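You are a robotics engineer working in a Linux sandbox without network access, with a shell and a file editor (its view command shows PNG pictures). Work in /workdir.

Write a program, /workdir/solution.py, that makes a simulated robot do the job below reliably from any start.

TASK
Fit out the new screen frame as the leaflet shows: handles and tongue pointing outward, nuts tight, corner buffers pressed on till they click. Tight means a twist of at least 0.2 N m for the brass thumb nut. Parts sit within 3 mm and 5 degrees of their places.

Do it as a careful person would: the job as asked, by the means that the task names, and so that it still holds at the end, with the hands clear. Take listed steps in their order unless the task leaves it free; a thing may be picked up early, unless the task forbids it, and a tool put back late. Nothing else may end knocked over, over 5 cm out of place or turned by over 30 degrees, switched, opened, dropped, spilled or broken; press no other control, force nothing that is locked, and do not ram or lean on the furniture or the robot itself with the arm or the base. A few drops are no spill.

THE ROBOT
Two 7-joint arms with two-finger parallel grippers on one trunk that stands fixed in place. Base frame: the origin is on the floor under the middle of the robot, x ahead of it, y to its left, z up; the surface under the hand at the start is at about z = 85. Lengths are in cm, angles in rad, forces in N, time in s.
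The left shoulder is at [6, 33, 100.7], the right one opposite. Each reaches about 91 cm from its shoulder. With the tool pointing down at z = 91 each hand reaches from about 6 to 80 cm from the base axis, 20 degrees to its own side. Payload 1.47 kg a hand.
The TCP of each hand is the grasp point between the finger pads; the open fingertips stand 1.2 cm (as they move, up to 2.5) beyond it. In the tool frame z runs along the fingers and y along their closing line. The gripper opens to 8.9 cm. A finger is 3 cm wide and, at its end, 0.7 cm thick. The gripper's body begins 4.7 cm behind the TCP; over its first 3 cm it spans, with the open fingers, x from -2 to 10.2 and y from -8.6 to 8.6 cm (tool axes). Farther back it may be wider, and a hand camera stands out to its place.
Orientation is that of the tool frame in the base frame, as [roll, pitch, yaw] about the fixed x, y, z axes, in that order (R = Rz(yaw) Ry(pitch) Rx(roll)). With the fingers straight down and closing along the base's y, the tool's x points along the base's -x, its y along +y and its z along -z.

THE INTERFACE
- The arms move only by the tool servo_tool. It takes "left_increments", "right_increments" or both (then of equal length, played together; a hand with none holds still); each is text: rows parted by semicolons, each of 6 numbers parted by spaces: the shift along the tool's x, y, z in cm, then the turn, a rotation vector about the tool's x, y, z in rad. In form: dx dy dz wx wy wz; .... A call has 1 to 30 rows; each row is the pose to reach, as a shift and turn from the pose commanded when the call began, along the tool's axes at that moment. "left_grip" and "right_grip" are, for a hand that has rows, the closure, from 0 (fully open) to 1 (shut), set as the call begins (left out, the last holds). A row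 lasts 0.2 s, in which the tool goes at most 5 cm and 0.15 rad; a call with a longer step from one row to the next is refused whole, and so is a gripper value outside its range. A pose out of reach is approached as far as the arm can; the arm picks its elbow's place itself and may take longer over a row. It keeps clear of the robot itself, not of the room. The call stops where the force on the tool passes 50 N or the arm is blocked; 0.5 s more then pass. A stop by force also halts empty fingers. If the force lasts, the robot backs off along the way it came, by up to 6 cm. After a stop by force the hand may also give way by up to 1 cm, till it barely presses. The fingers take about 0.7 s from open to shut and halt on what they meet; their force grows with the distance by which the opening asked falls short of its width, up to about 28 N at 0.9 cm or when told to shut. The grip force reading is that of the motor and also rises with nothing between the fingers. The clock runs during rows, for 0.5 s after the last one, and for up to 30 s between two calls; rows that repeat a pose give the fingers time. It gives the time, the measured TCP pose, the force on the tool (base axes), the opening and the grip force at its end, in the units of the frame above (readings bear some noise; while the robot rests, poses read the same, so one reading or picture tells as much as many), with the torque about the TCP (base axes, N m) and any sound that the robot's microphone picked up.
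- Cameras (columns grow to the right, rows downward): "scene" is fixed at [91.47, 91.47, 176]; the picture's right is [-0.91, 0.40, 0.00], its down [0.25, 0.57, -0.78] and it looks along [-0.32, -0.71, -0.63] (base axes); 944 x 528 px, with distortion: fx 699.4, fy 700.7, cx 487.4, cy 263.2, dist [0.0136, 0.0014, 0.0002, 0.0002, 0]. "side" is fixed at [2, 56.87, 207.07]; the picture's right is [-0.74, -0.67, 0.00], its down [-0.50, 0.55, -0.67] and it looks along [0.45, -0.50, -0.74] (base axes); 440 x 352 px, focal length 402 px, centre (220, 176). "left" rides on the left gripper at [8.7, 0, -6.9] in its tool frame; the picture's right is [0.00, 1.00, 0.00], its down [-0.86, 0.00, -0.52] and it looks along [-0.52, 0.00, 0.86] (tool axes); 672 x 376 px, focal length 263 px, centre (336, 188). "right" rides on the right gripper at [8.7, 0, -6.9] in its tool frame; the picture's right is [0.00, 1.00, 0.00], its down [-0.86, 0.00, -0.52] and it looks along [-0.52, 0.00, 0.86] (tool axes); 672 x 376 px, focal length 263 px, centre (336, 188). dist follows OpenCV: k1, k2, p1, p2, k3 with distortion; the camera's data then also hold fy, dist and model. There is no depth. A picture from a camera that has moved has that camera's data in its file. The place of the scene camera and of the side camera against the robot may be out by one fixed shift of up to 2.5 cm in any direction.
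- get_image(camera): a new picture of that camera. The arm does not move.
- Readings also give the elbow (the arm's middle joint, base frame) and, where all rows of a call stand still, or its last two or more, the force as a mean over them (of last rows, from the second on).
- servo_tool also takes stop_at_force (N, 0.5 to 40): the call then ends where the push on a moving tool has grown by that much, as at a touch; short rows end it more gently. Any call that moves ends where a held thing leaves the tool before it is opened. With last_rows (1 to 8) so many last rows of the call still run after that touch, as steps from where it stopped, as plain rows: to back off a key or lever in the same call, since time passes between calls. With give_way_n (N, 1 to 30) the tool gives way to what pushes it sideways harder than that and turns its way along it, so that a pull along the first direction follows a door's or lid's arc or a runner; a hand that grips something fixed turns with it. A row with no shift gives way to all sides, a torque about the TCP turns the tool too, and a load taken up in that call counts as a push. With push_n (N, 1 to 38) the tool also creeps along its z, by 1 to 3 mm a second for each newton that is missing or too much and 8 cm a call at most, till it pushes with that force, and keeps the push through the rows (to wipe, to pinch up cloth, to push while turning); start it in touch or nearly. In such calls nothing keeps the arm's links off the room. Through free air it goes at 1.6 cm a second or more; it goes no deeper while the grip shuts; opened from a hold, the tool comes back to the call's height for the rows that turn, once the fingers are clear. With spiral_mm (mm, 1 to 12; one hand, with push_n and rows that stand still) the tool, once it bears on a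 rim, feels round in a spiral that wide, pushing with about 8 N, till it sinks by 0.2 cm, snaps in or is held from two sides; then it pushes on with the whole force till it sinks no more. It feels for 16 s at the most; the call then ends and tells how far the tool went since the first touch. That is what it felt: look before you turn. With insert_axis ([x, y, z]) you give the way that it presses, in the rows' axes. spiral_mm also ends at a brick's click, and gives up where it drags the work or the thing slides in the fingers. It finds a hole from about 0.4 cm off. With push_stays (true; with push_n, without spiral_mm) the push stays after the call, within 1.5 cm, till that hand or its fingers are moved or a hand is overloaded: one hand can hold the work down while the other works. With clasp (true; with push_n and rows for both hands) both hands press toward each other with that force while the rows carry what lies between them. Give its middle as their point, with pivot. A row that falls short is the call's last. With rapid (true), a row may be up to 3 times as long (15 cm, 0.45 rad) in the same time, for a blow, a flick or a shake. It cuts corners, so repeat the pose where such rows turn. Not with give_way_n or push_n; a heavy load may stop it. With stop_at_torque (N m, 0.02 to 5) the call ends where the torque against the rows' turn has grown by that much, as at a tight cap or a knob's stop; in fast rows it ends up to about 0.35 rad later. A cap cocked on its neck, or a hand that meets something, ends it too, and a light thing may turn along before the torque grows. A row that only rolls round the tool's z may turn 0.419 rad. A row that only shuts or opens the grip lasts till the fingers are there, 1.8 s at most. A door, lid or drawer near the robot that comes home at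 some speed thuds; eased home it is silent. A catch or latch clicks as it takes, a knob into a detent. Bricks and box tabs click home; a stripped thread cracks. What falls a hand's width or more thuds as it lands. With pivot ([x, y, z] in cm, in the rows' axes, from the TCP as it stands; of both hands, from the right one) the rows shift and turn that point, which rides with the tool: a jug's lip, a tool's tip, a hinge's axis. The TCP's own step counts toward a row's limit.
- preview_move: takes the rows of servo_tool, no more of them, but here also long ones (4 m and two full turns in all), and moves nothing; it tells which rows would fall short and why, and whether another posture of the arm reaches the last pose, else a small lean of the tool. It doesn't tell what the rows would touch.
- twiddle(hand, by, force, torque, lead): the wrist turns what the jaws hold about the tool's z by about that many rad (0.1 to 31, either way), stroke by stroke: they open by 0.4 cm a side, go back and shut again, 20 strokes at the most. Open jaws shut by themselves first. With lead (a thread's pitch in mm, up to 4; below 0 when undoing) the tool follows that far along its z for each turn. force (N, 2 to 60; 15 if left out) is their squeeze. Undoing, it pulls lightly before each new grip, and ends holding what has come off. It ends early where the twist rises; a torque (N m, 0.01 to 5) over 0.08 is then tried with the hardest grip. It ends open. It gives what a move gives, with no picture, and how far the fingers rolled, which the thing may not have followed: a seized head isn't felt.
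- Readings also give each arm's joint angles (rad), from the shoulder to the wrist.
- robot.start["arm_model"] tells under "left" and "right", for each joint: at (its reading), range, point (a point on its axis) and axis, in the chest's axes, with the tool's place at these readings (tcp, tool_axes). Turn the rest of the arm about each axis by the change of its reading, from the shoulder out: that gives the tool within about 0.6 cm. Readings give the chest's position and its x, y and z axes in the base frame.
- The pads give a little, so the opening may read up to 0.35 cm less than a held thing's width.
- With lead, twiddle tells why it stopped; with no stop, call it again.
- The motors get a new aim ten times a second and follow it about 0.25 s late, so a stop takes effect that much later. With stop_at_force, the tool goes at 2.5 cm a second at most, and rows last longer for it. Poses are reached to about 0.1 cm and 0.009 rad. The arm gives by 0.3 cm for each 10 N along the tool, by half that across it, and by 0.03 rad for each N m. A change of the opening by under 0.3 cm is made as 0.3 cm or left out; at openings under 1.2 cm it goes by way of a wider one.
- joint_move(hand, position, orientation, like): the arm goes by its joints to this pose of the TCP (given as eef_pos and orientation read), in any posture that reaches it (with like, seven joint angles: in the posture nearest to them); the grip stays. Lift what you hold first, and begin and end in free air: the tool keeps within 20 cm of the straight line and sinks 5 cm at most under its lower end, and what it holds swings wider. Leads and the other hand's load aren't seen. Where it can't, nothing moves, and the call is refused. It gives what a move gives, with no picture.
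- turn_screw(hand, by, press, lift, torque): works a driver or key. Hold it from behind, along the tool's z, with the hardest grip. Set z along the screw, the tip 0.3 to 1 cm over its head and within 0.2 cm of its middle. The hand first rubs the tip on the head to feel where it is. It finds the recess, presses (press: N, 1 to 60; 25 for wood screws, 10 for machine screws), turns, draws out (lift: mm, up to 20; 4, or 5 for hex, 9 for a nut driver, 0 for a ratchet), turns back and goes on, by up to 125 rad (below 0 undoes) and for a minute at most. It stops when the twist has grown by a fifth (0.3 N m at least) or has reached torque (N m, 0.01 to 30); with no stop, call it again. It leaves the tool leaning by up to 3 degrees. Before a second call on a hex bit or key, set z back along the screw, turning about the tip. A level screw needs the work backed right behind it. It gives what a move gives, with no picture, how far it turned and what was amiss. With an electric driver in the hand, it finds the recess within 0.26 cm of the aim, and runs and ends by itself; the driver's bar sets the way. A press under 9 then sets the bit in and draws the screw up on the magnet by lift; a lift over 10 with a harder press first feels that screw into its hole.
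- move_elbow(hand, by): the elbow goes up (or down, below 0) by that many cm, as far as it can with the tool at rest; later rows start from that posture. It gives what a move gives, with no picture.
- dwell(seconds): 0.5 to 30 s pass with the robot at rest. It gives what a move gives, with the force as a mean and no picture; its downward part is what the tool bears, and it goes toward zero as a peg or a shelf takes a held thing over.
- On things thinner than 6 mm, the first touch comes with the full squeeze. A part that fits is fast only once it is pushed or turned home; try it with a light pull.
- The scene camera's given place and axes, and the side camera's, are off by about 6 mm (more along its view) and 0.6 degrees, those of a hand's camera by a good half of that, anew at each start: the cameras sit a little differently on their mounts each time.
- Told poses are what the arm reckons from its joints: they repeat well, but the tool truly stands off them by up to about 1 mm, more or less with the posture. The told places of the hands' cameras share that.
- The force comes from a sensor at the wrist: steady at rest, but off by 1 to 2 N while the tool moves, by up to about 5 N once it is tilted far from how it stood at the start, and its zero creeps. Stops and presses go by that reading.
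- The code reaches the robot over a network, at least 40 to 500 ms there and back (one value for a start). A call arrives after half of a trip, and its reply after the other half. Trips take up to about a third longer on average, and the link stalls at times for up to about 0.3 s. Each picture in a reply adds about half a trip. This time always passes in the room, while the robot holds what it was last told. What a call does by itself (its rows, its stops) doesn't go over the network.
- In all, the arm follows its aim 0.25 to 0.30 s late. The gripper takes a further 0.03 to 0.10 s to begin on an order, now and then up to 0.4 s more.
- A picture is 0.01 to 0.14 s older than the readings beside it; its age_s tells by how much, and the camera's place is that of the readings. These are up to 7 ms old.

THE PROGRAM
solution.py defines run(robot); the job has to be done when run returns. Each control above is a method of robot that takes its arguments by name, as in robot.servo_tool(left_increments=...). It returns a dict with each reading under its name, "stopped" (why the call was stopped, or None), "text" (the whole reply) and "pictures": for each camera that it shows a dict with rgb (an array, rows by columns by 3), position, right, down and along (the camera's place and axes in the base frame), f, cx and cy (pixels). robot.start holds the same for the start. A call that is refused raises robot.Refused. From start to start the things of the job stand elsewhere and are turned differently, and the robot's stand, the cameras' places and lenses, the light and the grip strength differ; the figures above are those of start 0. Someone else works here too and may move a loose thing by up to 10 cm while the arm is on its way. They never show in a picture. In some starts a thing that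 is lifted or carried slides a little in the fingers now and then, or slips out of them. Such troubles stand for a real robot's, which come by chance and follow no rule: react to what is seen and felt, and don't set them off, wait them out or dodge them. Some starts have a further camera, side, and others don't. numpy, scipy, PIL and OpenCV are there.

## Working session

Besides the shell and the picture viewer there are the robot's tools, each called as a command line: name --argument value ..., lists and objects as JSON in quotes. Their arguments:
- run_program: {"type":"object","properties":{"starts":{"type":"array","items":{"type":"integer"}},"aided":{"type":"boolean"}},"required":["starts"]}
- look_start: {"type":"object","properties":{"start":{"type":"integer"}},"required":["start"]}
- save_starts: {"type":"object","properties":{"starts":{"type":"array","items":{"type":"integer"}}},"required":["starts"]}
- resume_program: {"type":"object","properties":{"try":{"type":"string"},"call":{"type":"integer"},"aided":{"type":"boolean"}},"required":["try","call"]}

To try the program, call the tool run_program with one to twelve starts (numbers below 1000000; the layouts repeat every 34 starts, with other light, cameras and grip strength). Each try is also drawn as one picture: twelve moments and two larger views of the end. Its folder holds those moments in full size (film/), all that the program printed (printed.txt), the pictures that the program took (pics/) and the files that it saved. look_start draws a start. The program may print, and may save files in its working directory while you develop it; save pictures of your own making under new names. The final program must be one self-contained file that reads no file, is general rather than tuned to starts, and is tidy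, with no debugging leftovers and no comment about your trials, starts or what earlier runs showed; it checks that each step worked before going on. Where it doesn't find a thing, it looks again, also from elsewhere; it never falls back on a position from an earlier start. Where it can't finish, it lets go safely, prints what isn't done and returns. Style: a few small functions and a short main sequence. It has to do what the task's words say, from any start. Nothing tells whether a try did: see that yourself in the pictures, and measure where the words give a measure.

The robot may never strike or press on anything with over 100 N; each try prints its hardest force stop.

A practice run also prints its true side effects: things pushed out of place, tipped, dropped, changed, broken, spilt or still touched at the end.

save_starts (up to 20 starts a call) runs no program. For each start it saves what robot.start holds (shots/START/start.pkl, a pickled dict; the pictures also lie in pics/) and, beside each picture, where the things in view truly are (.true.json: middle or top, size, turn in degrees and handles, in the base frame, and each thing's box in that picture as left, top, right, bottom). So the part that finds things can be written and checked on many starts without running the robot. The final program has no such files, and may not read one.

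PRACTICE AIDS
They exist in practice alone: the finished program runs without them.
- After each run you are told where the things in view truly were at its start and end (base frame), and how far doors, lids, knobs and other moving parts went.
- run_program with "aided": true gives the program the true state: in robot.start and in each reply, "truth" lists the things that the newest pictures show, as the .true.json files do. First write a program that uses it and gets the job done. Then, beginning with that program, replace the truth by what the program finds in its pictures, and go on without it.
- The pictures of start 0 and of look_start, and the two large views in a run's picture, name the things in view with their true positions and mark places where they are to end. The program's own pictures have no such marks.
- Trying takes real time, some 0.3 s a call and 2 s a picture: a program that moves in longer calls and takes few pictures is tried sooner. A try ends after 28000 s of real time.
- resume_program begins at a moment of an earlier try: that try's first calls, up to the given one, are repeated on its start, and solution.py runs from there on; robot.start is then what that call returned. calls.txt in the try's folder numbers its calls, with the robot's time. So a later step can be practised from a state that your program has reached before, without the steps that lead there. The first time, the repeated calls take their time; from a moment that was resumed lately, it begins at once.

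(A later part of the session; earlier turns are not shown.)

```bash
cd /workdir; ls; ls tmp runs; cat tmp/base.py; cat tmp/kin.py
```

```text
pics
runs
shots
solution.py
start0
tmp
runs:
002_start1
005_start2
006_start3
007_start3
008_start3
009_start3
010_start3
011_start3
012_start3
013_start3
014_start3
015_start10
015_start11
015_start4
015_start5
015_start6
015_start7
015_start8
015_start9

tmp:
a.png
b.png
ba.pkl
ba.py
base.py
c.png
kin.py
lib0.py
mont.py
ortho.py
t.py
vis0.py
import time, pickle
import numpy as np, cv2
from scipy.spatial.transform import Rotation as Rot

class Arm:
    def __init__(s, robot, side):
        s.r, s.side = robot, side
        s.take(robot.start)
    def take(s, rep):
        s.rep = rep
        s.p = np.array(rep[s.side+'_eef_pos'])
        s.R = Rot.from_euler('xyz', rep[s.side+'_orientation']).as_matrix()
        s.q = np.array(rep[s.side+'_joint angles'])
        s.f = np.array(rep[s.side+'_wrist_force'])
        s.w = rep[s.side+'_grip_width']
        return rep
    def rows(s, p, R, step=4.0, turn=0.12):
        d = s.R.T @ (np.array(p)-s.p); w = Rot.from_matrix(s.R.T @ R).as_rotvec()
        n = max(1, int(np.ceil(max(np.linalg.norm(d)/step, np.linalg.norm(w)/turn))))
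        return [np.r_[d, w]*(i+1)/n for i in range(n)]
    def servo(s, rows, grip=None, **kw):
        kw[s.side+'_increments'] = ';'.join(' '.join('%.5f' % v for v in r) for r in rows)
        if grip is not None: kw[s.side+'_grip'] = grip
        return s.take(s.r.servo_tool(**kw))
    def move(s, p, R, grip=None, step=4.0, hold=0, **kw):
        while True:
            rows = s.rows(p, R, step)
            rows += [rows[-1]]*hold
            rep = s.servo(rows[:30], grip, **kw)
            if len(rows) <= 30 or rep['stopped']: break
        print(s.side, 'err', np.round(s.p-p, 2), np.round(Rot.from_matrix(s.R @ R.T).as_rotvec(), 3), 'q', s.q, 'f', s.f, 'w', s.w, rep['stopped'], 't', rep['time_s'])
        return rep
    def jump(s, p, R, like=None):
        kw = {} if like is None else dict(like=list(like))
        rep = s.take(s.r.joint_move(hand=s.side, position=[float(v) for v in p], orientation=[float(v) for v in Rot.from_matrix(R).as_euler('xyz')], **kw))
        print(s.side, 'jump', np.round(s.p-p, 2), 'q', s.q, rep['stopped'], 't', rep['time_s'])
        return rep

def down(yaw=0., lean=0., toward=0.):
    """yaw in degrees from camera-toward-robot; the tip leans `lean` degrees to azimuth `toward`."""
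    t = np.radians(toward)
    return Rot.from_rotvec(np.radians(lean)*np.array([np.sin(t), -np.cos(t), 0])).as_matrix() @ Rot.from_euler('z', yaw, degrees=True).as_matrix() @ np.diag([-1., 1, -1])
LOG=[]
def snap(robot, arm, name):
    rep = robot.get_image(camera=arm.side)
    pic = rep['pictures'][arm.side]
    pic = dict(pic); pic['p'] = arm.p; pic['R'] = arm.R; pic['q']=arm.q; pic['w']=arm.w; pic['truth']=rep.get('truth')
    pickle.dump(pic, open(name+'.pkl', 'wb'))
    return rep
import numpy as np
from scipy.spatial.transform import Rotation as Rot
def rot(v):
    a=np.linalg.norm(v)
    if a<1e-12: return np.eye(3)
    x,y,z=v/a; K=np.array([[0,-z,y],[z,0,-x],[-y,x,0]])
    return np.eye(3)+np.sin(a)*K+(1-np.cos(a))*K@K
class Kin:
    def __init__(s,start,side):
        m=start['arm_model'][side]; c=np.array(start['chest position'])
        s.at=np.array(m['at']); s.lim=np.array(m['range']); s.pt=np.array(m['point'])+c; s.ax=np.array(m['axis']); s.tcp=np.array(m['tcp'])+c; s.T=np.array(m['tool_axes']).T
    def fk(s,q):
        R=np.eye(3); t=np.zeros(3); A=[];P=[]
        for i in range(7):
            a=R@s.ax[i]; p=R@s.pt[i]+t; A.append(a);P.append(p)
            D=rot(a*(q[i]-s.at[i])); R=D@R; t=D@(t-p)+p
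        p=R@s.tcp+t; A=np.array(A);P=np.array(P)
        return p,R@s.T,np.vstack([np.cross(A,p-P).T/30,A.T]),P
    def ik(s,p,R,q0,it=60):
        q=np.array(q0,float)
        for i in range(it):
            pp,RR,J,P=s.fk(q)
            e=np.r_[(p-pp)/30,Rot.from_matrix(R@RR.T).as_rotvec()]
            if np.abs(e).max()<1e-4: break
            dq=J.T@np.linalg.solve(J@J.T+1e-3*np.eye(6),e)
            q+=dq*min(1,0.5/np.abs(dq).max())
        return q,np.abs(e).max()
```

```bash
cd /workdir; cat solution.py | sed -n 150,420p; cat tmp/vis0.py; cat tmp/ba.py; cat tmp/ortho.py; cat tmp/mont.py
```

```text
        if t is None or np.linalg.norm(np.array(t['centre'][:2])-c)>0.3:
            P(tag,'MOVED',t); continue
        A.move(p,Rm,step=1.5); A.servo([np.zeros(6)],1.0); w0=A.w; d0=np.array(t['centre'])-A.p
        s='%s w %.2f F %.0f:'%(tag,w0,A.rep[A.side+'_grasp_force']); lost=False
        for k,d in enumerate(([0,0,6.5],np.array(mv)+[0,0,6.5],[0,0,6.5])):
            rep=A.move(p+d,Rm,step=2)
            if k!=1 or rep['stopped']:
                t=near(A,name,A.p+d0,tag+str(k+1))
                s+=' [%s y%.0f t%.0f w%.2f]'%(np.round(np.array(t['centre'])-A.p-d0,1),t['yaw'],t['tilt'],A.w) if t else ' none'
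            if rep['stopped'] or rep.get('heard'): s+=' STOP %d %s %s at %s'%(k,str(rep['stopped'])[:60],rep.get('heard'),A.p)
            if A.w<1: lost=True; break
        if lost:
            A.move(A.p+[0,0,3],Rm,grip=0); t=near(A,name,A.p+d0,tag+'9'); s+=' LOST %s'%t
        else:
            A.move(p+[0,0,1],Rm,step=2); A.move(p,Rm,stop_at_force=4); A.servo([np.zeros(6)],clo(opn)); A.move(p+[0,0,7],Rm)
        P(s)
import pickle,glob,cv2,numpy as np
from scipy.spatial.transform import Rotation as Rot
from scipy.optimize import least_squares
np.set_printoptions(precision=3,suppress=True,linewidth=170)
def ld(f):
    d=pickle.load(open(f,'rb')); d['name']=f.split('/')[-1][:-4]
    d['C']=np.array([d['right'],d['down'],d['along']]).T
    u,_,v=np.linalg.svd(d['C']); d['C']=u@v
    return d
def cam(d,h=np.zeros(6)):
    return d['position']+d['C']@h[:3], d['C']@Rot.from_rotvec(h[3:6]).as_matrix()
def proj(d,X,h=np.zeros(6)):
    p,C=cam(d,h); Y=(np.atleast_2d(X)-p)@C
    f=d['f']*(1+(h[6] if len(h)>6 else 0))
    return Y[:,:2]/Y[:,2:]*f+[d['cx']-.5+(h[7] if len(h)>7 else 0),d['cy']-.5+(h[8] if len(h)>7 else 0)]
def back(d,uv,z,h=np.zeros(6)):
    p,C=cam(d,h); uv=np.atleast_2d(uv)
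    r=np.c_[(uv-[d['cx']-.5,d['cy']-.5])/d['f'],np.ones(len(uv))]@C.T
    return p+r*((z-p[2])/r[:,2:])
def dots(rgb):
    a=cv2.GaussianBlur(rgb.astype(np.float32),(0,0),0.8)
    y=(a[...,0]+a[...,1])/2-a[...,2]
    bg=cv2.morphologyEx(y,cv2.MORPH_OPEN,cv2.getStructuringElement(cv2.MORPH_ELLIPSE,(23,23)))
    t=y-bg
    m=((t>-0.5*bg+25)&(bg<-45)).astype(np.uint8)
    n,lab,st,ce=cv2.connectedComponentsWithStats(m)
    out=[]
    for i in range(1,n):
        x,yy,w,h,ar=st[i]
        if 8<ar<400 and ar>0.55*w*h and max(w,h)<2.5*min(w,h) and x>0 and yy>0 and x+w<rgb.shape[1] and yy+h<rgb.shape[0]: out.append(ce[i])
    return np.array(out).reshape(-1,2)
import sys; sys.path.insert(0,'tmp')
from vis0 import *
D=[ld(f) for f in sorted(glob.glob('runs/006_start3/[LR]*.pkl')+glob.glob('runs/006_start3/G000.pkl')+glob.glob('runs/006_start3/[H]03.pkl'))]
G0=np.array([[(i-2)*2.42,(j-1.5)*3.84+(0.65 if i%2 else -0.65),0] for i in range(5) for j in range(4)])+[67.5,1,86.3]
for d in D:
    uv=dots(d['rgb']); X=back(d,uv,86.3); dd=np.linalg.norm(X[:,None]-G0,axis=2); ok=dd.min(1)<1.0
    d['uv']=uv[ok]; d['id']=dd.argmin(1)[ok]; d['s']=int(d['name'][0]=='R')
    print(d['name'],len(uv),ok.sum())
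def un(x):
    G=np.c_[x[18:58].reshape(20,2),np.full(20,x[58])]
    return x[:18].reshape(2,9),G,x[59:].reshape(-1,6)
def res(x,W=1):
    H,G,E=un(x); r=[]
    for d,e in zip(D,E):
        h=H[d['s']].copy(); h[:6]+=e
        r.append((proj(d,G[d['id']],h)-d['uv']).ravel()/0.15)
    return np.r_[np.concatenate(r),(E/[.04,.04,.04,.001,.001,.001]).ravel(),(H/[.3,.3,.3,.006,.006,.006,.02,2,2]).ravel()]
x=np.r_[np.zeros(18),G0[:,:2].ravel(),86.3,np.zeros(6*len(D))]
s=least_squares(res,x,loss='soft_l1',x_scale='jac'); H,G,E=un(s.x)
print(H); print((G-[67.5,1,0]).reshape(5,-1)); print(E*[10,10,10,1e3,1e3,1e3]); n=sum(len(d['uv'])*2 for d in D); print(np.median(np.abs(s.fun[:n]))*.15,s.cost)
pickle.dump((H,G,{d['name']:e for d,e in zip(D,E)}),open('tmp/ba.pkl','wb'))
import sys; sys.path.insert(0,'tmp')
from vis0 import *
H,G,E=pickle.load(open('tmp/ba.pkl','rb'))
def hh(d):
    h=H[int(d['name'][0] in 'RT')].copy(); h[:6]+=E.get(d['name'],0); return h
def slab(d,o,a,b,wa,wb,res):
    """image of the plane o+s*a+t*b; s to the right, t up"""
    s,t=np.meshgrid(np.arange(-wa,wa,1/res),np.arange(wb,-wb,-1/res))
    X=np.array(o)+s[...,None]*np.array(a)+t[...,None]*np.array(b)
    uv=proj(d,X.reshape(-1,3),hh(d)).reshape(*s.shape,2).astype(np.float32)
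    im=cv2.remap(d['rgb'][:,:,::-1].copy(),uv[...,0],uv[...,1],cv2.INTER_CUBIC)
    for k in range(-int(wa),int(wa)+1):
        for l in range(-int(wb),int(wb)+1):
            cv2.drawMarker(im,(int(round((wa+k)*res)),int(round((wb-l)*res))),(0,0,255) if k or l else (0,255,0),cv2.MARKER_CROSS,7,1)
    cv2.putText(im,d['name'],(3,14),0,0.5,(0,255,255),1)
    return im
def L(n): return ld(f'runs/006_start3/{n}.pkl')
import sys,pickle,cv2,numpy as np
def load(f):
    if f.endswith('.pkl'): return pickle.load(open(f,'rb'))['rgb'][:,:,::-1]
    return cv2.imread(f)
out,cols,sc=sys.argv[1],int(sys.argv[2]),float(sys.argv[3])
ims=[]
for f in sys.argv[4:]:
    im=cv2.resize(load(f),None,fx=sc,fy=sc,interpolation=cv2.INTER_CUBIC if sc>1 else cv2.INTER_AREA)
    cv2.putText(im,f.split('/')[-1][:-4],(3,14),0,0.5,(0,255,255),1)
    ims.append(im)
h=max(i.shape[0] for i in ims);w=max(i.shape[1] for i in ims)
ims=[np.pad(i,((0,h-i.shape[0]),(0,w-i.shape[1]),(0,0))) for i in ims]
while len(ims)%cols: ims.append(ims[0]*0)
cv2.imwrite(out,np.vstack([np.hstack(ims[i:i+cols]) for i in range(0,len(ims),cols)]))
```

View /workdir/start0/pics/000_scene.png

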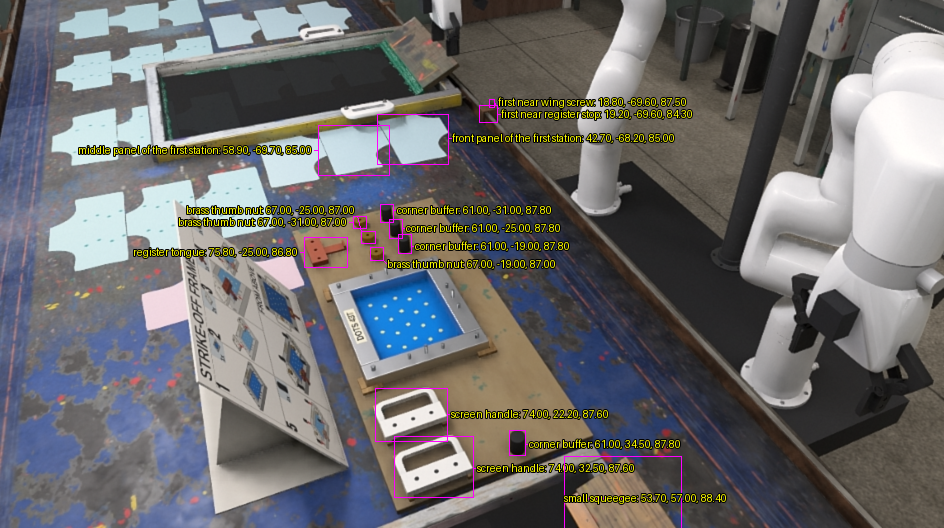

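```bash
cd /workdir; sed -n 75,200p tmp/lib0.py; echo ------; tail -45 solution.py | head -30; ls runs/015_start6 runs/005_start2 runs/006_start3; cat runs/015_start6/printed.txt | grep -v err | head -40
```

```text
            q+=dq*min(1,0.5/np.abs(dq).max())
        return q,np.abs(e).max()
def view(target, R, d):
    return np.array(target) - R @ (np.array([8.7,0,-6.9]) + d*np.array([-0.40,0,0.9165]))
def goto(robot, A, p, R):
    k=Kin(robot.start, A.side); best=None
    sh=k.pt[0]; az=np.arctan2(p[1]-sh[1],p[0]-sh[0])*k.ax[0][2]
    for q7 in (-2,0,2):
        q,e=k.ik(np.array(p,float),R,[az,0.4,0,1.3,0,1.2,q7])
        if e<1e-3 and np.all(q>k.lim[:,0]+.05) and np.all(q<k.lim[:,1]-.05):
            c=abs(q[2])+abs(q[4])
            if best is None or c<best[0]: best=(c,q)
    if best is None: print('no ik',p); return False
    t=time.time()
    try: A.jump(p,R,best[1])
    except robot.Refused as ex: print('refused',ex); return False
    print('   want',np.round(best[1],2),'real',round(time.time()-t,1))
    return True
np.set_printoptions(precision=3,suppress=True,linewidth=170)
def ext(w): return np.sqrt(5.5**2-(w/2-0.9)**2)-3.0
def tcp_for(c, R, w, tip_z):
    """TCP so that the lowest fingertip corner is at tip_z and the pad's grip patch is above c."""
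    z=R[:,2]; tip=np.array([c[0],c[1],tip_z+1.5*abs(R[2,0])])
    return tip-z*ext(w)
def fine(A,p,R,n=3,**kw):
    for i in range(n):
        A.move(p,R,hold=1,**kw)
        if np.linalg.norm(A.p-p)<0.03: break
def truth(robot,A,name,tag):
    rep=snap(robot,A,tag)
    for t in rep.get('truth',[]) if isinstance(rep.get('truth'),list) else []:
        if name in t['name']: print('   T',tag,t['name'],t['centre'],t['yaw'],t['tilt'])
    return rep
def clo(w): return float(np.clip(1-w/8.9,0,1))
def brief(A):
    r=A.rep; s=A.side
    extra={k:v for k,v in r.items() if not k.startswith('stopped in') and k not in ('text','pictures','truth','chest position','chest axes') and not k.startswith(('left_','right_')) and 'allow' not in k}
    print(' >',s,A.p,'f',A.f,'m',r[s+'_moment'],'w',A.w,r[s+'_grasp_force'],extra)
    known=tuple(k+':' for k in r)
    for l in r['text'].split('\n'):
        if not l.startswith(known) and l!=r['stopped']: print('   text:',l)
def Z(a): return Rot.from_euler('z',a,degrees=True).as_matrix()
def spiral(A,n,mm,rows=2):
    t=time.time()
    A.servo([np.zeros(6)]*rows,push_n=n,spiral_mm=mm,insert_axis=[float(v) for v in A.R.T@[0,0,-1]]); brief(A); print('   real',round(time.time()-t,1))
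def press(A,n,rows=5):
    t=time.time()
    A.servo([np.zeros(6)]*rows,push_n=n,insert_axis=[float(v) for v in A.R.T@[0,0,-1]]); brief(A); print('   real',round(time.time()-t,1))
def pick(robot,A,c,z0,Rm,w,opn,tag,name,up=6,tip=0.15):
    p=tcp_for(c,Rm,w,z0+tip)
    A.move(p+[0,0,up],Rm,grip=clo(opn)); A.move(p,Rm,step=1.5,hold=1)
    A.servo([np.zeros(6)],1.0); brief(A); truth(robot,A,name,tag+'a')
    g=A.R.T@(np.array([c[0],c[1],z0])-A.p); g[1]=0; Rg=A.R.copy()
    A.move(A.p+[0,0,up],Rm,step=1.5)
    return g,Rg
def roll(A,ang,dz=0,grip=None,wait=0,step=0.41,hold=0,**kw):
    n=int(np.ceil(abs(ang)/step))
    rows=[np.zeros(6)]*wait+[np.array([0,0,dz,0,0,ang])*(i+1)/n for i in range(n)]
    rows+=[rows[-1]]*hold
    t=time.time(); A.servo(rows,grip,**kw); print('  roll %.2f'%ang,A.p,'yaw %.3f'%np.arctan2(A.R[1,0],A.R[0,0]),'f',A.f,'m',A.rep[A.side+'_moment'],'w',A.w,A.rep['stopped'],round(time.time()-t,1))
------
    t=time.time()
    A.servo([np.zeros(6)]*rows,push_n=n,insert_axis=[float(v) for v in A.R.T@[0,0,-1]]); brief(A); print('   real',round(time.time()-t,1))
def pick(robot,A,c,z0,Rm,w,opn,tag,name,up=6,tip=0.15):
    p=tcp_for(c,Rm,w,z0+tip)
    A.move(p+[0,0,up],Rm,grip=clo(opn)); A.move(p,Rm,step=1.5,hold=1)
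    A.servo([np.zeros(6)],1.0); brief(A); truth(robot,A,name,tag+'a')
    g=A.R.T@(np.array([c[0],c[1],z0])-A.p); g[1]=0; Rg=A.R.copy()
    A.move(A.p+[0,0,up],Rm,step=1.5)
    return g,Rg
def roll(A,ang,dz=0,grip=None,wait=0,step=0.41,hold=0,**kw):
    n=int(np.ceil(abs(ang)/step))
    rows=[np.zeros(6)]*wait+[np.array([0,0,dz,0,0,ang])*(i+1)/n for i in range(n)]
    rows+=[rows[-1]]*hold
    t=time.time(); A.servo(rows,grip,**kw); print('  roll %.2f'%ang,A.p,'yaw %.3f'%np.arctan2(A.R[1,0],A.R[0,0]),'f',A.f,'m',A.rep[A.side+'_moment'],'w',A.w,A.rep['stopped'],round(time.time()-t,1))
import builtins
def run(robot):
    out=[]
    global print
    P=builtins.print; print=lambda *a,**k:None
    L, R = Arm(robot, 'left'), Arm(robot, 'right')
    goto(robot,L,[52,28,108],down(180)); goto(robot,R,[52,-28,108],down(180))
    def near(A,name,c,tag):
        rep=snap(robot,A,tag)
        T=[t for t in rep['truth'] if name in t['name']]
        return min(T,key=lambda t:np.linalg.norm(np.array(t['centre'][:2])-c[:2])) if T else None
    for A,name,c,off,z0,Rm,w,opn,tip,mv in [(L,'handle',[74,22.2],[0,2],87,down(180,15),3.2,5,.15,[-14,0,0]),(L,'buffer',[61,34.5],[0,0],86.2,down(180),2.3,4,1,[-7,-12,0]),(R,'tongue',[75.8,-25],[2.2,0],86.2,down(180,15),8,8.9,.15,[-20,0,0]),(R,'nut',[67,-25],[0,0],86.2,down(180),2.6,4.2,.3,[-14,0,0]),(R,'buffer',[61,-31],[0,0],86.2,down(180),2.3,4,1,[-7,12,0])]:
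        c=np.array(c); p=tcp_for(c+off,Rm,w,z0+tip); tag=A.side[0]+name
        A.move(p+[0,0,7],Rm,grip=clo(opn))
        t=near(A,name,c,tag+'0')
        if t is None or np.linalg.norm(np.array(t['centre'][:2])-c)>0.3:
runs/005_start2:
a0.pkl
a1.pkl
a2.pkl
a3.pkl
a4.pkl
a5.pkl
a6.pkl
a7.pkl
b0.pkl
b1.pkl
b2.pkl
calls.txt
film
film.png
pics
printed.txt
solution.py

runs/006_start3:
G000.pkl
G030.pkl
G060.pkl
G075.pkl
G100.pkl
H02.pkl
H03.pkl
L04.pkl
L05.pkl
L06.pkl
L07.pkl
L08.pkl
L09.pkl
R04.pkl
R05.pkl
R06.pkl
T01.pkl
T02.pkl
T03.pkl
calls.txt
film
film.png
pics
printed.txt
solution.py

runs/015_start6:
calls.txt
film
film.png
lbuffer0.pkl
lbuffer1.pkl
lbuffer3.pkl
lhandle0.pkl
lhandle1.pkl
lhandle3.pkl
pics
printed.txt
rbuffer0.pkl
rbuffer1.pkl
rbuffer3.pkl
rnut0.pkl
rnut1.pkl
rnut9.pkl
rtongue0.pkl
rtongue1.pkl
rtongue3.pkl
solution.py
lhandle w 3.20 F 28: [[ 0.1 -0.   0. ] y-90 t0 w3.20] [[ 0.  -0.1  0. ] y-89 t0 w3.20]
lbuffer w 2.28 F 28: [[0.  0.1 0. ] y-91 t0 w2.28] [[0.  0.1 0. ] y-90 t0 w2.28]
rtongue w 8.01 F 28: [[0.  0.1 0. ] y180 t0 w8.01] [[-0.1 -0.  -0. ] y180 t0 w8.01]
rnut w 0.00 F 23: [[-0.8  0.5 -2.3] y-83 t0 w0.00] STOP 0 stopped in row 3 (right hand): the held thing left the tool; None at [ 66.74 -24.81  92.45] LOST {'name': 'brass thumb nut', 'centre': [65.7, -24.0, 87.0], 'size': [2.7, 2.7, 1.6], 'yaw': -83.0, 'tilt': 0, 'foot_top_z': [86.2, 87.8]}
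rbuffer w 2.28 F 28: [[ 0.  -0.2  0.1] y-90 t2 w2.28] [[-0.1 -0.2  0. ] y-90 t1 w2.28]
```

```bash
cd /workdir; cat runs/015_start6/calls.txt | cut -c1-200 | head -70; cat runs/015_start7/printed.txt | grep -v ' err ' | head -20;  cat runs/015_start11/printed.txt | grep -v ' err ' | head -20
```

```text
1 3.6 s joint_move
2 7.1 s joint_move
3 10.2 s servo_tool
4 10.5 s get_image
5 12.6 s servo_tool
6 14.8 s servo_tool
7 16.5 s servo_tool
8 16.8 s get_image
9 19.4 s servo_tool
10 21.6 s servo_tool
11 22.0 s get_image
12 23.8 s servo_tool
13 25.2 s servo_tool
14 26.8 s servo_tool
15 28.1 s servo_tool
16 29.9 s servo_tool
17 30.2 s get_image
18 32.3 s servo_tool
19 33.5 s servo_tool
20 35.1 s servo_tool
21 35.5 s get_image
22 37.9 s servo_tool
23 40.1 s servo_tool
24 40.4 s get_image
25 42.1 s servo_tool
26 43.3 s servo_tool
27 44.5 s servo_tool
28 45.9 s servo_tool
29 49.2 s servo_tool
30 49.5 s get_image
31 52.3 s servo_tool
32 54.0 s servo_tool
33 55.7 s servo_tool
34 56.0 s get_image
35 59.0 s servo_tool
36 62.1 s servo_tool
37 62.4 s get_image
38 64.0 s servo_tool
39 65.2 s servo_tool
40 66.5 s servo_tool
41 67.7 s servo_tool
42 69.2 s servo_tool
43 69.5 s get_image
44 71.5 s servo_tool
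45 73.2 s servo_tool
46 74.4 s servo_tool
47 74.7 s get_image
48 75.9 s servo_tool
49 76.3 s get_image
50 77.9 s servo_tool
51 78.2 s get_image
52 80.2 s servo_tool
53 81.5 s servo_tool
54 83.1 s servo_tool
55 83.4 s get_image
56 85.8 s servo_tool
57 88.1 s servo_tool
58 88.4 s get_image
59 90.0 s servo_tool
60 91.7 s servo_tool
61 92.9 s servo_tool
62 94.2 s servo_tool
lhandle w 3.19 F 23: [[ 0.  -0.1 -0. ] y-90 t0 w3.19] [[ 0.  -0.   0.1] y-90 t0 w3.19]
lbuffer w 2.31 F 24: [[0. 0. 0.] y-90 t0 w2.31] [[-0.  -0.1  0. ] y-90 t0 w2.31]
rtongue w 8.01 F 24: [[-0.   0.1  0.1] y-180 t1 w8.01] [[0.  0.  0.1] y-180 t0 w8.01]
rnut w 0.00 F 20: [[-2.9 -0.8 -6.5] y-88 t0 w0.00] LOST {'name': 'brass thumb nut', 'centre': [64.1, -25.9, 87.0], 'size': [2.7, 2.7, 1.6], 'yaw': -88.0, 'tilt': 0, 'foot_top_z': [86.2, 87.8]}
rbuffer w 2.31 F 24: [[0.1 0.  0.1] y-90 t0 w2.31] [[ 0.  -0.  -0.1] y-90 t1 w2.31]
lhandle w 3.20 F 26: [[0.  0.1 0. ] y-90 t1 w3.20] [[ 0.   0.1 -0.1] y-90 t0 w3.20]
lbuffer w 0.00 F 20: [[-7.7 -0.8 -6.6] y-87 t0 w0.00] LOST {'name': 'corner buffer', 'centre': [53.3, 33.7, 87.8], 'size': [2.4, 2.4, 3.2], 'yaw': -87.0, 'tilt': 0, 'foot_top_z': [86.2, 89.4]}
rtongue w 8.00 F 26: [[0. 0. 0.] y180 t1 w8.00] [[-0.   0.  -0.1] y-180 t0 w8.00]
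rnut w 2.69 F 26: [[-0. -0. -0.] y-90 t1 w2.69] [[ 0.1  0.  -0. ] y-91 t1 w2.69]
rbuffer w 2.30 F 26: [[0.  0.  0.1] y-90 t0 w2.30] [[ 0.   0.1 -0. ] y-90 t1 w2.30]
```

```bash
cd /workdir; python3 tmp/mont.py tmp/a.png 3 0.9 runs/005_start2/*.pkl; python3 tmp/mont.py tmp/b.png 3 0.9 runs/015_start{4,5,7,9}/{lhandle0,rtongue0,rnut0}.pkl
```

```text
(no output)
```

View /workdir/tmp/a.png

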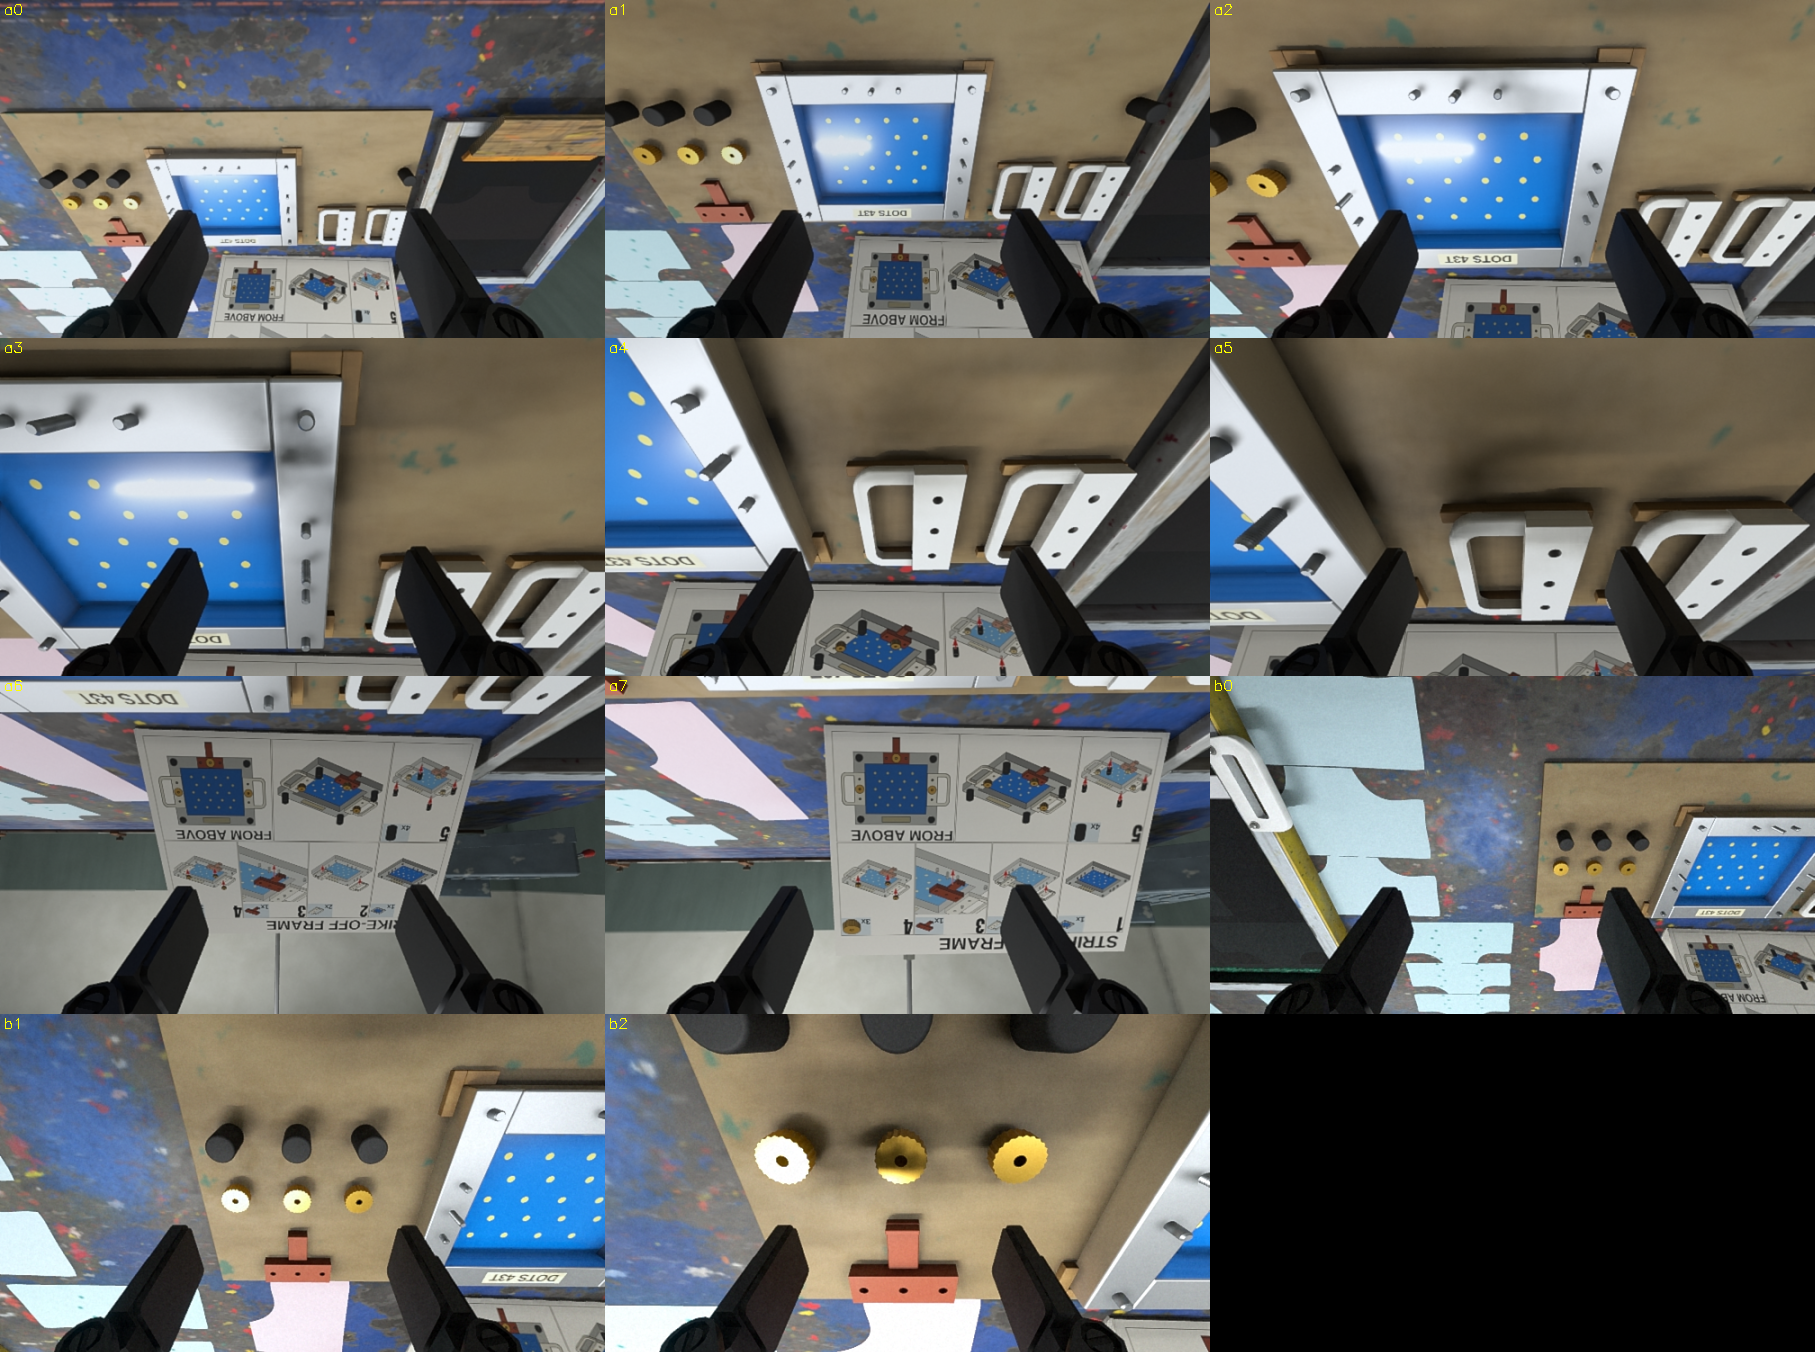

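View /workdir/tmp/b.png

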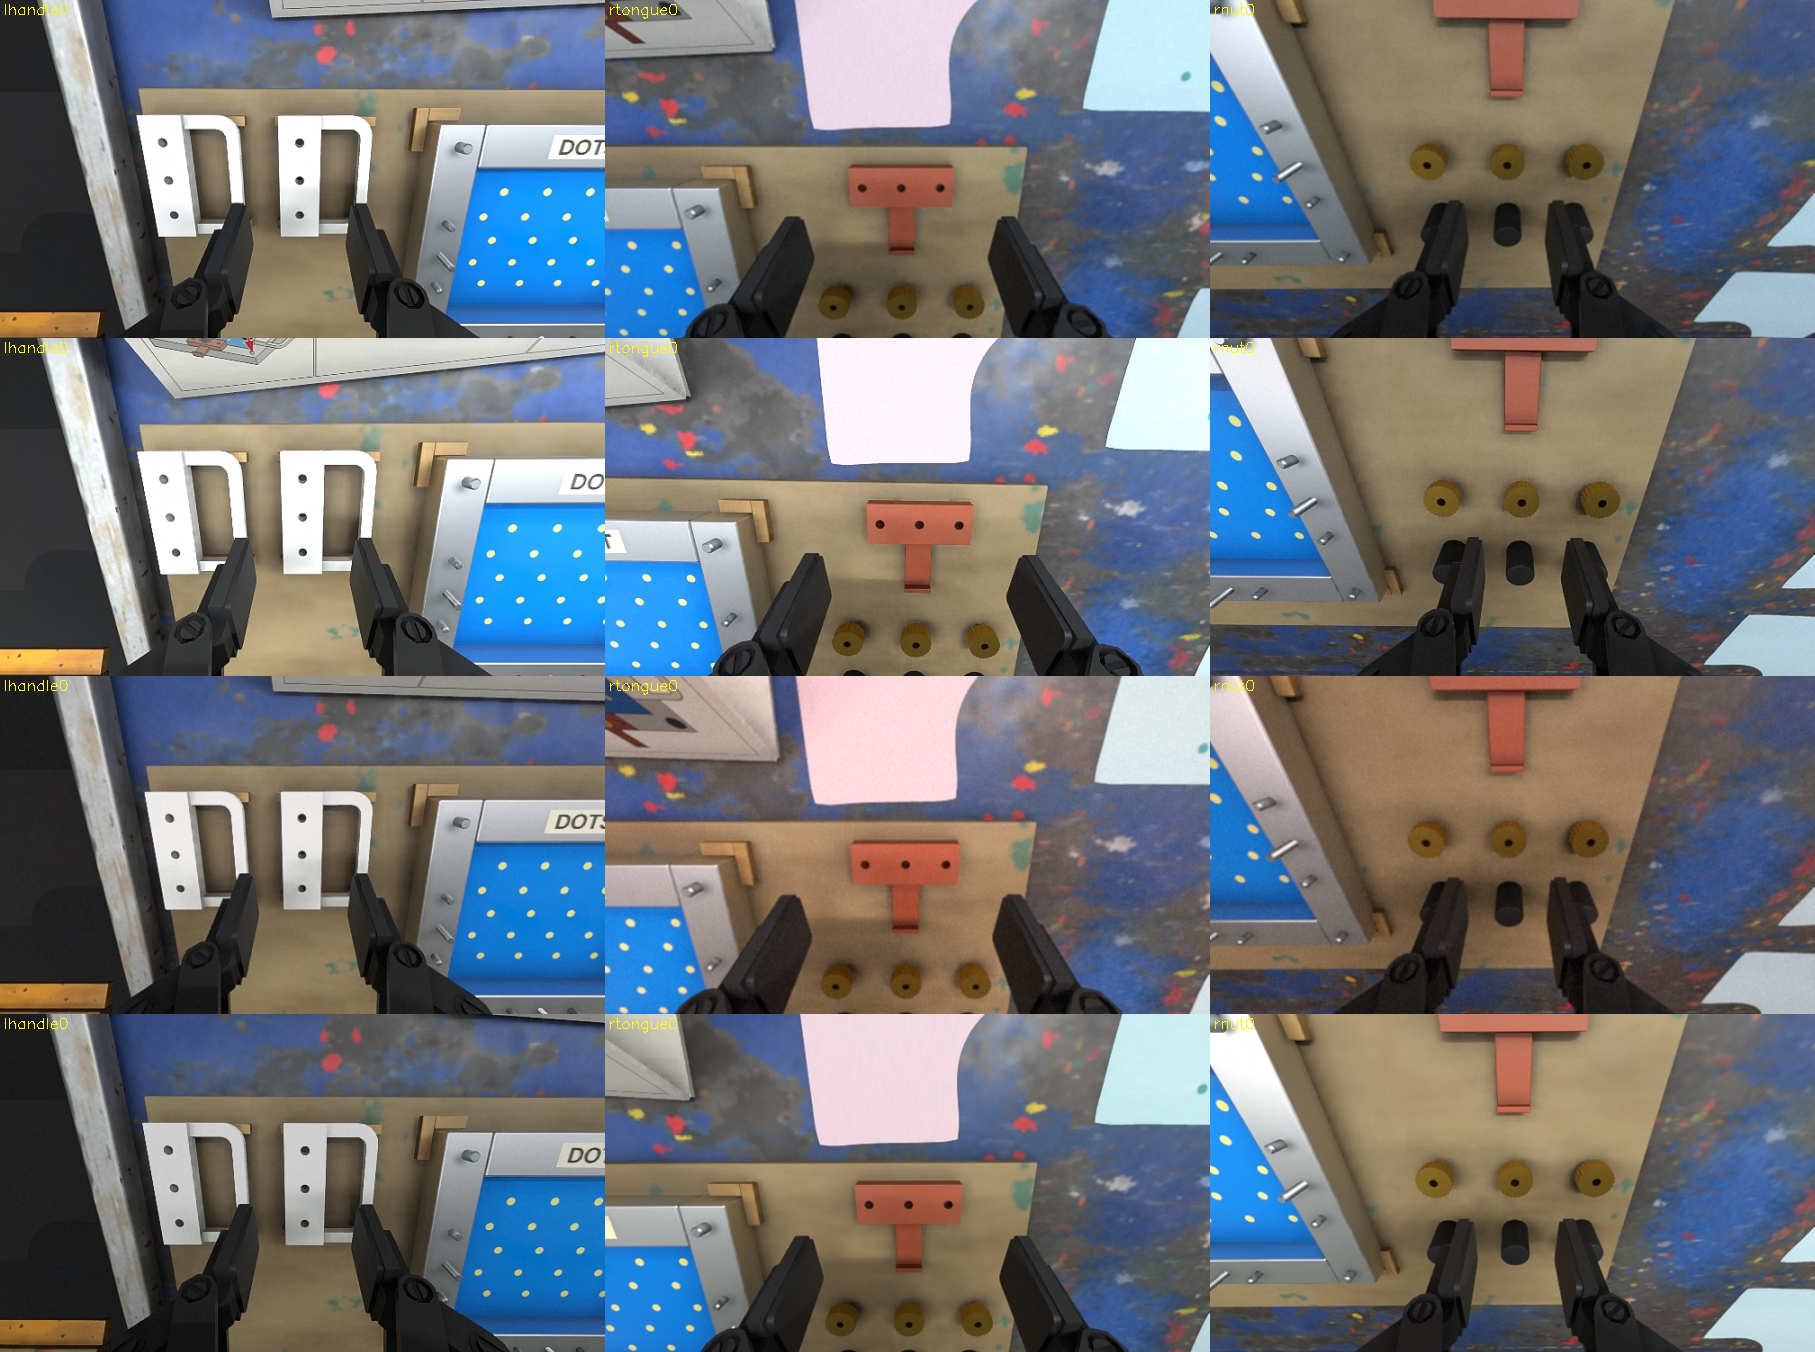

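```bash
cd /workdir; python3 tmp/mont.py tmp/a.png 3 0.9 runs/015_start{4,7}/{lhandle1,rtongue1,rnut1,lbuffer0,lbuffer1,rbuffer1}.pkl; ls runs/0{07,08,09,10,11,12,13,14}_start3/*.pkl | tr '\n' ' '
```

```text
runs/007_start3/h0.pkl runs/007_start3/h1.pkl runs/007_start3/h2.pkl runs/007_start3/h3.pkl runs/007_start3/h4.pkl runs/008_start3/h5.pkl runs/009_start3/h5.pkl runs/009_start3/h6.pkl runs/009_start3/i3.pkl runs/009_start3/i4.pkl runs/009_start3/i5.pkl runs/009_start3/ia.pkl runs/010_start3/n3.pkl runs/010_start3/n4.pkl runs/010_start3/na.pkl runs/010_start3/t3.pkl runs/010_start3/t5.pkl runs/010_start3/t6.pkl runs/010_start3/ta.pkl runs/011_start3/n3.pkl runs/011_start3/n4.pkl runs/011_start3/n5.pkl runs/011_start3/na.pkl runs/012_start3/m1.pkl runs/012_start3/m3.pkl runs/012_start3/m5.pkl runs/012_start3/m6.pkl runs/013_start3/k11.pkl runs/013_start3/k3.pkl runs/013_start3/k7.pkl runs/014_start3/b3.pkl runs/014_start3/b4.pkl runs/014_start3/b514.pkl runs/014_start3/b522.pkl runs/014_start3/b58.pkl runs/014_start3/ba.pkl runs/014_start3/n5.pkl 
```

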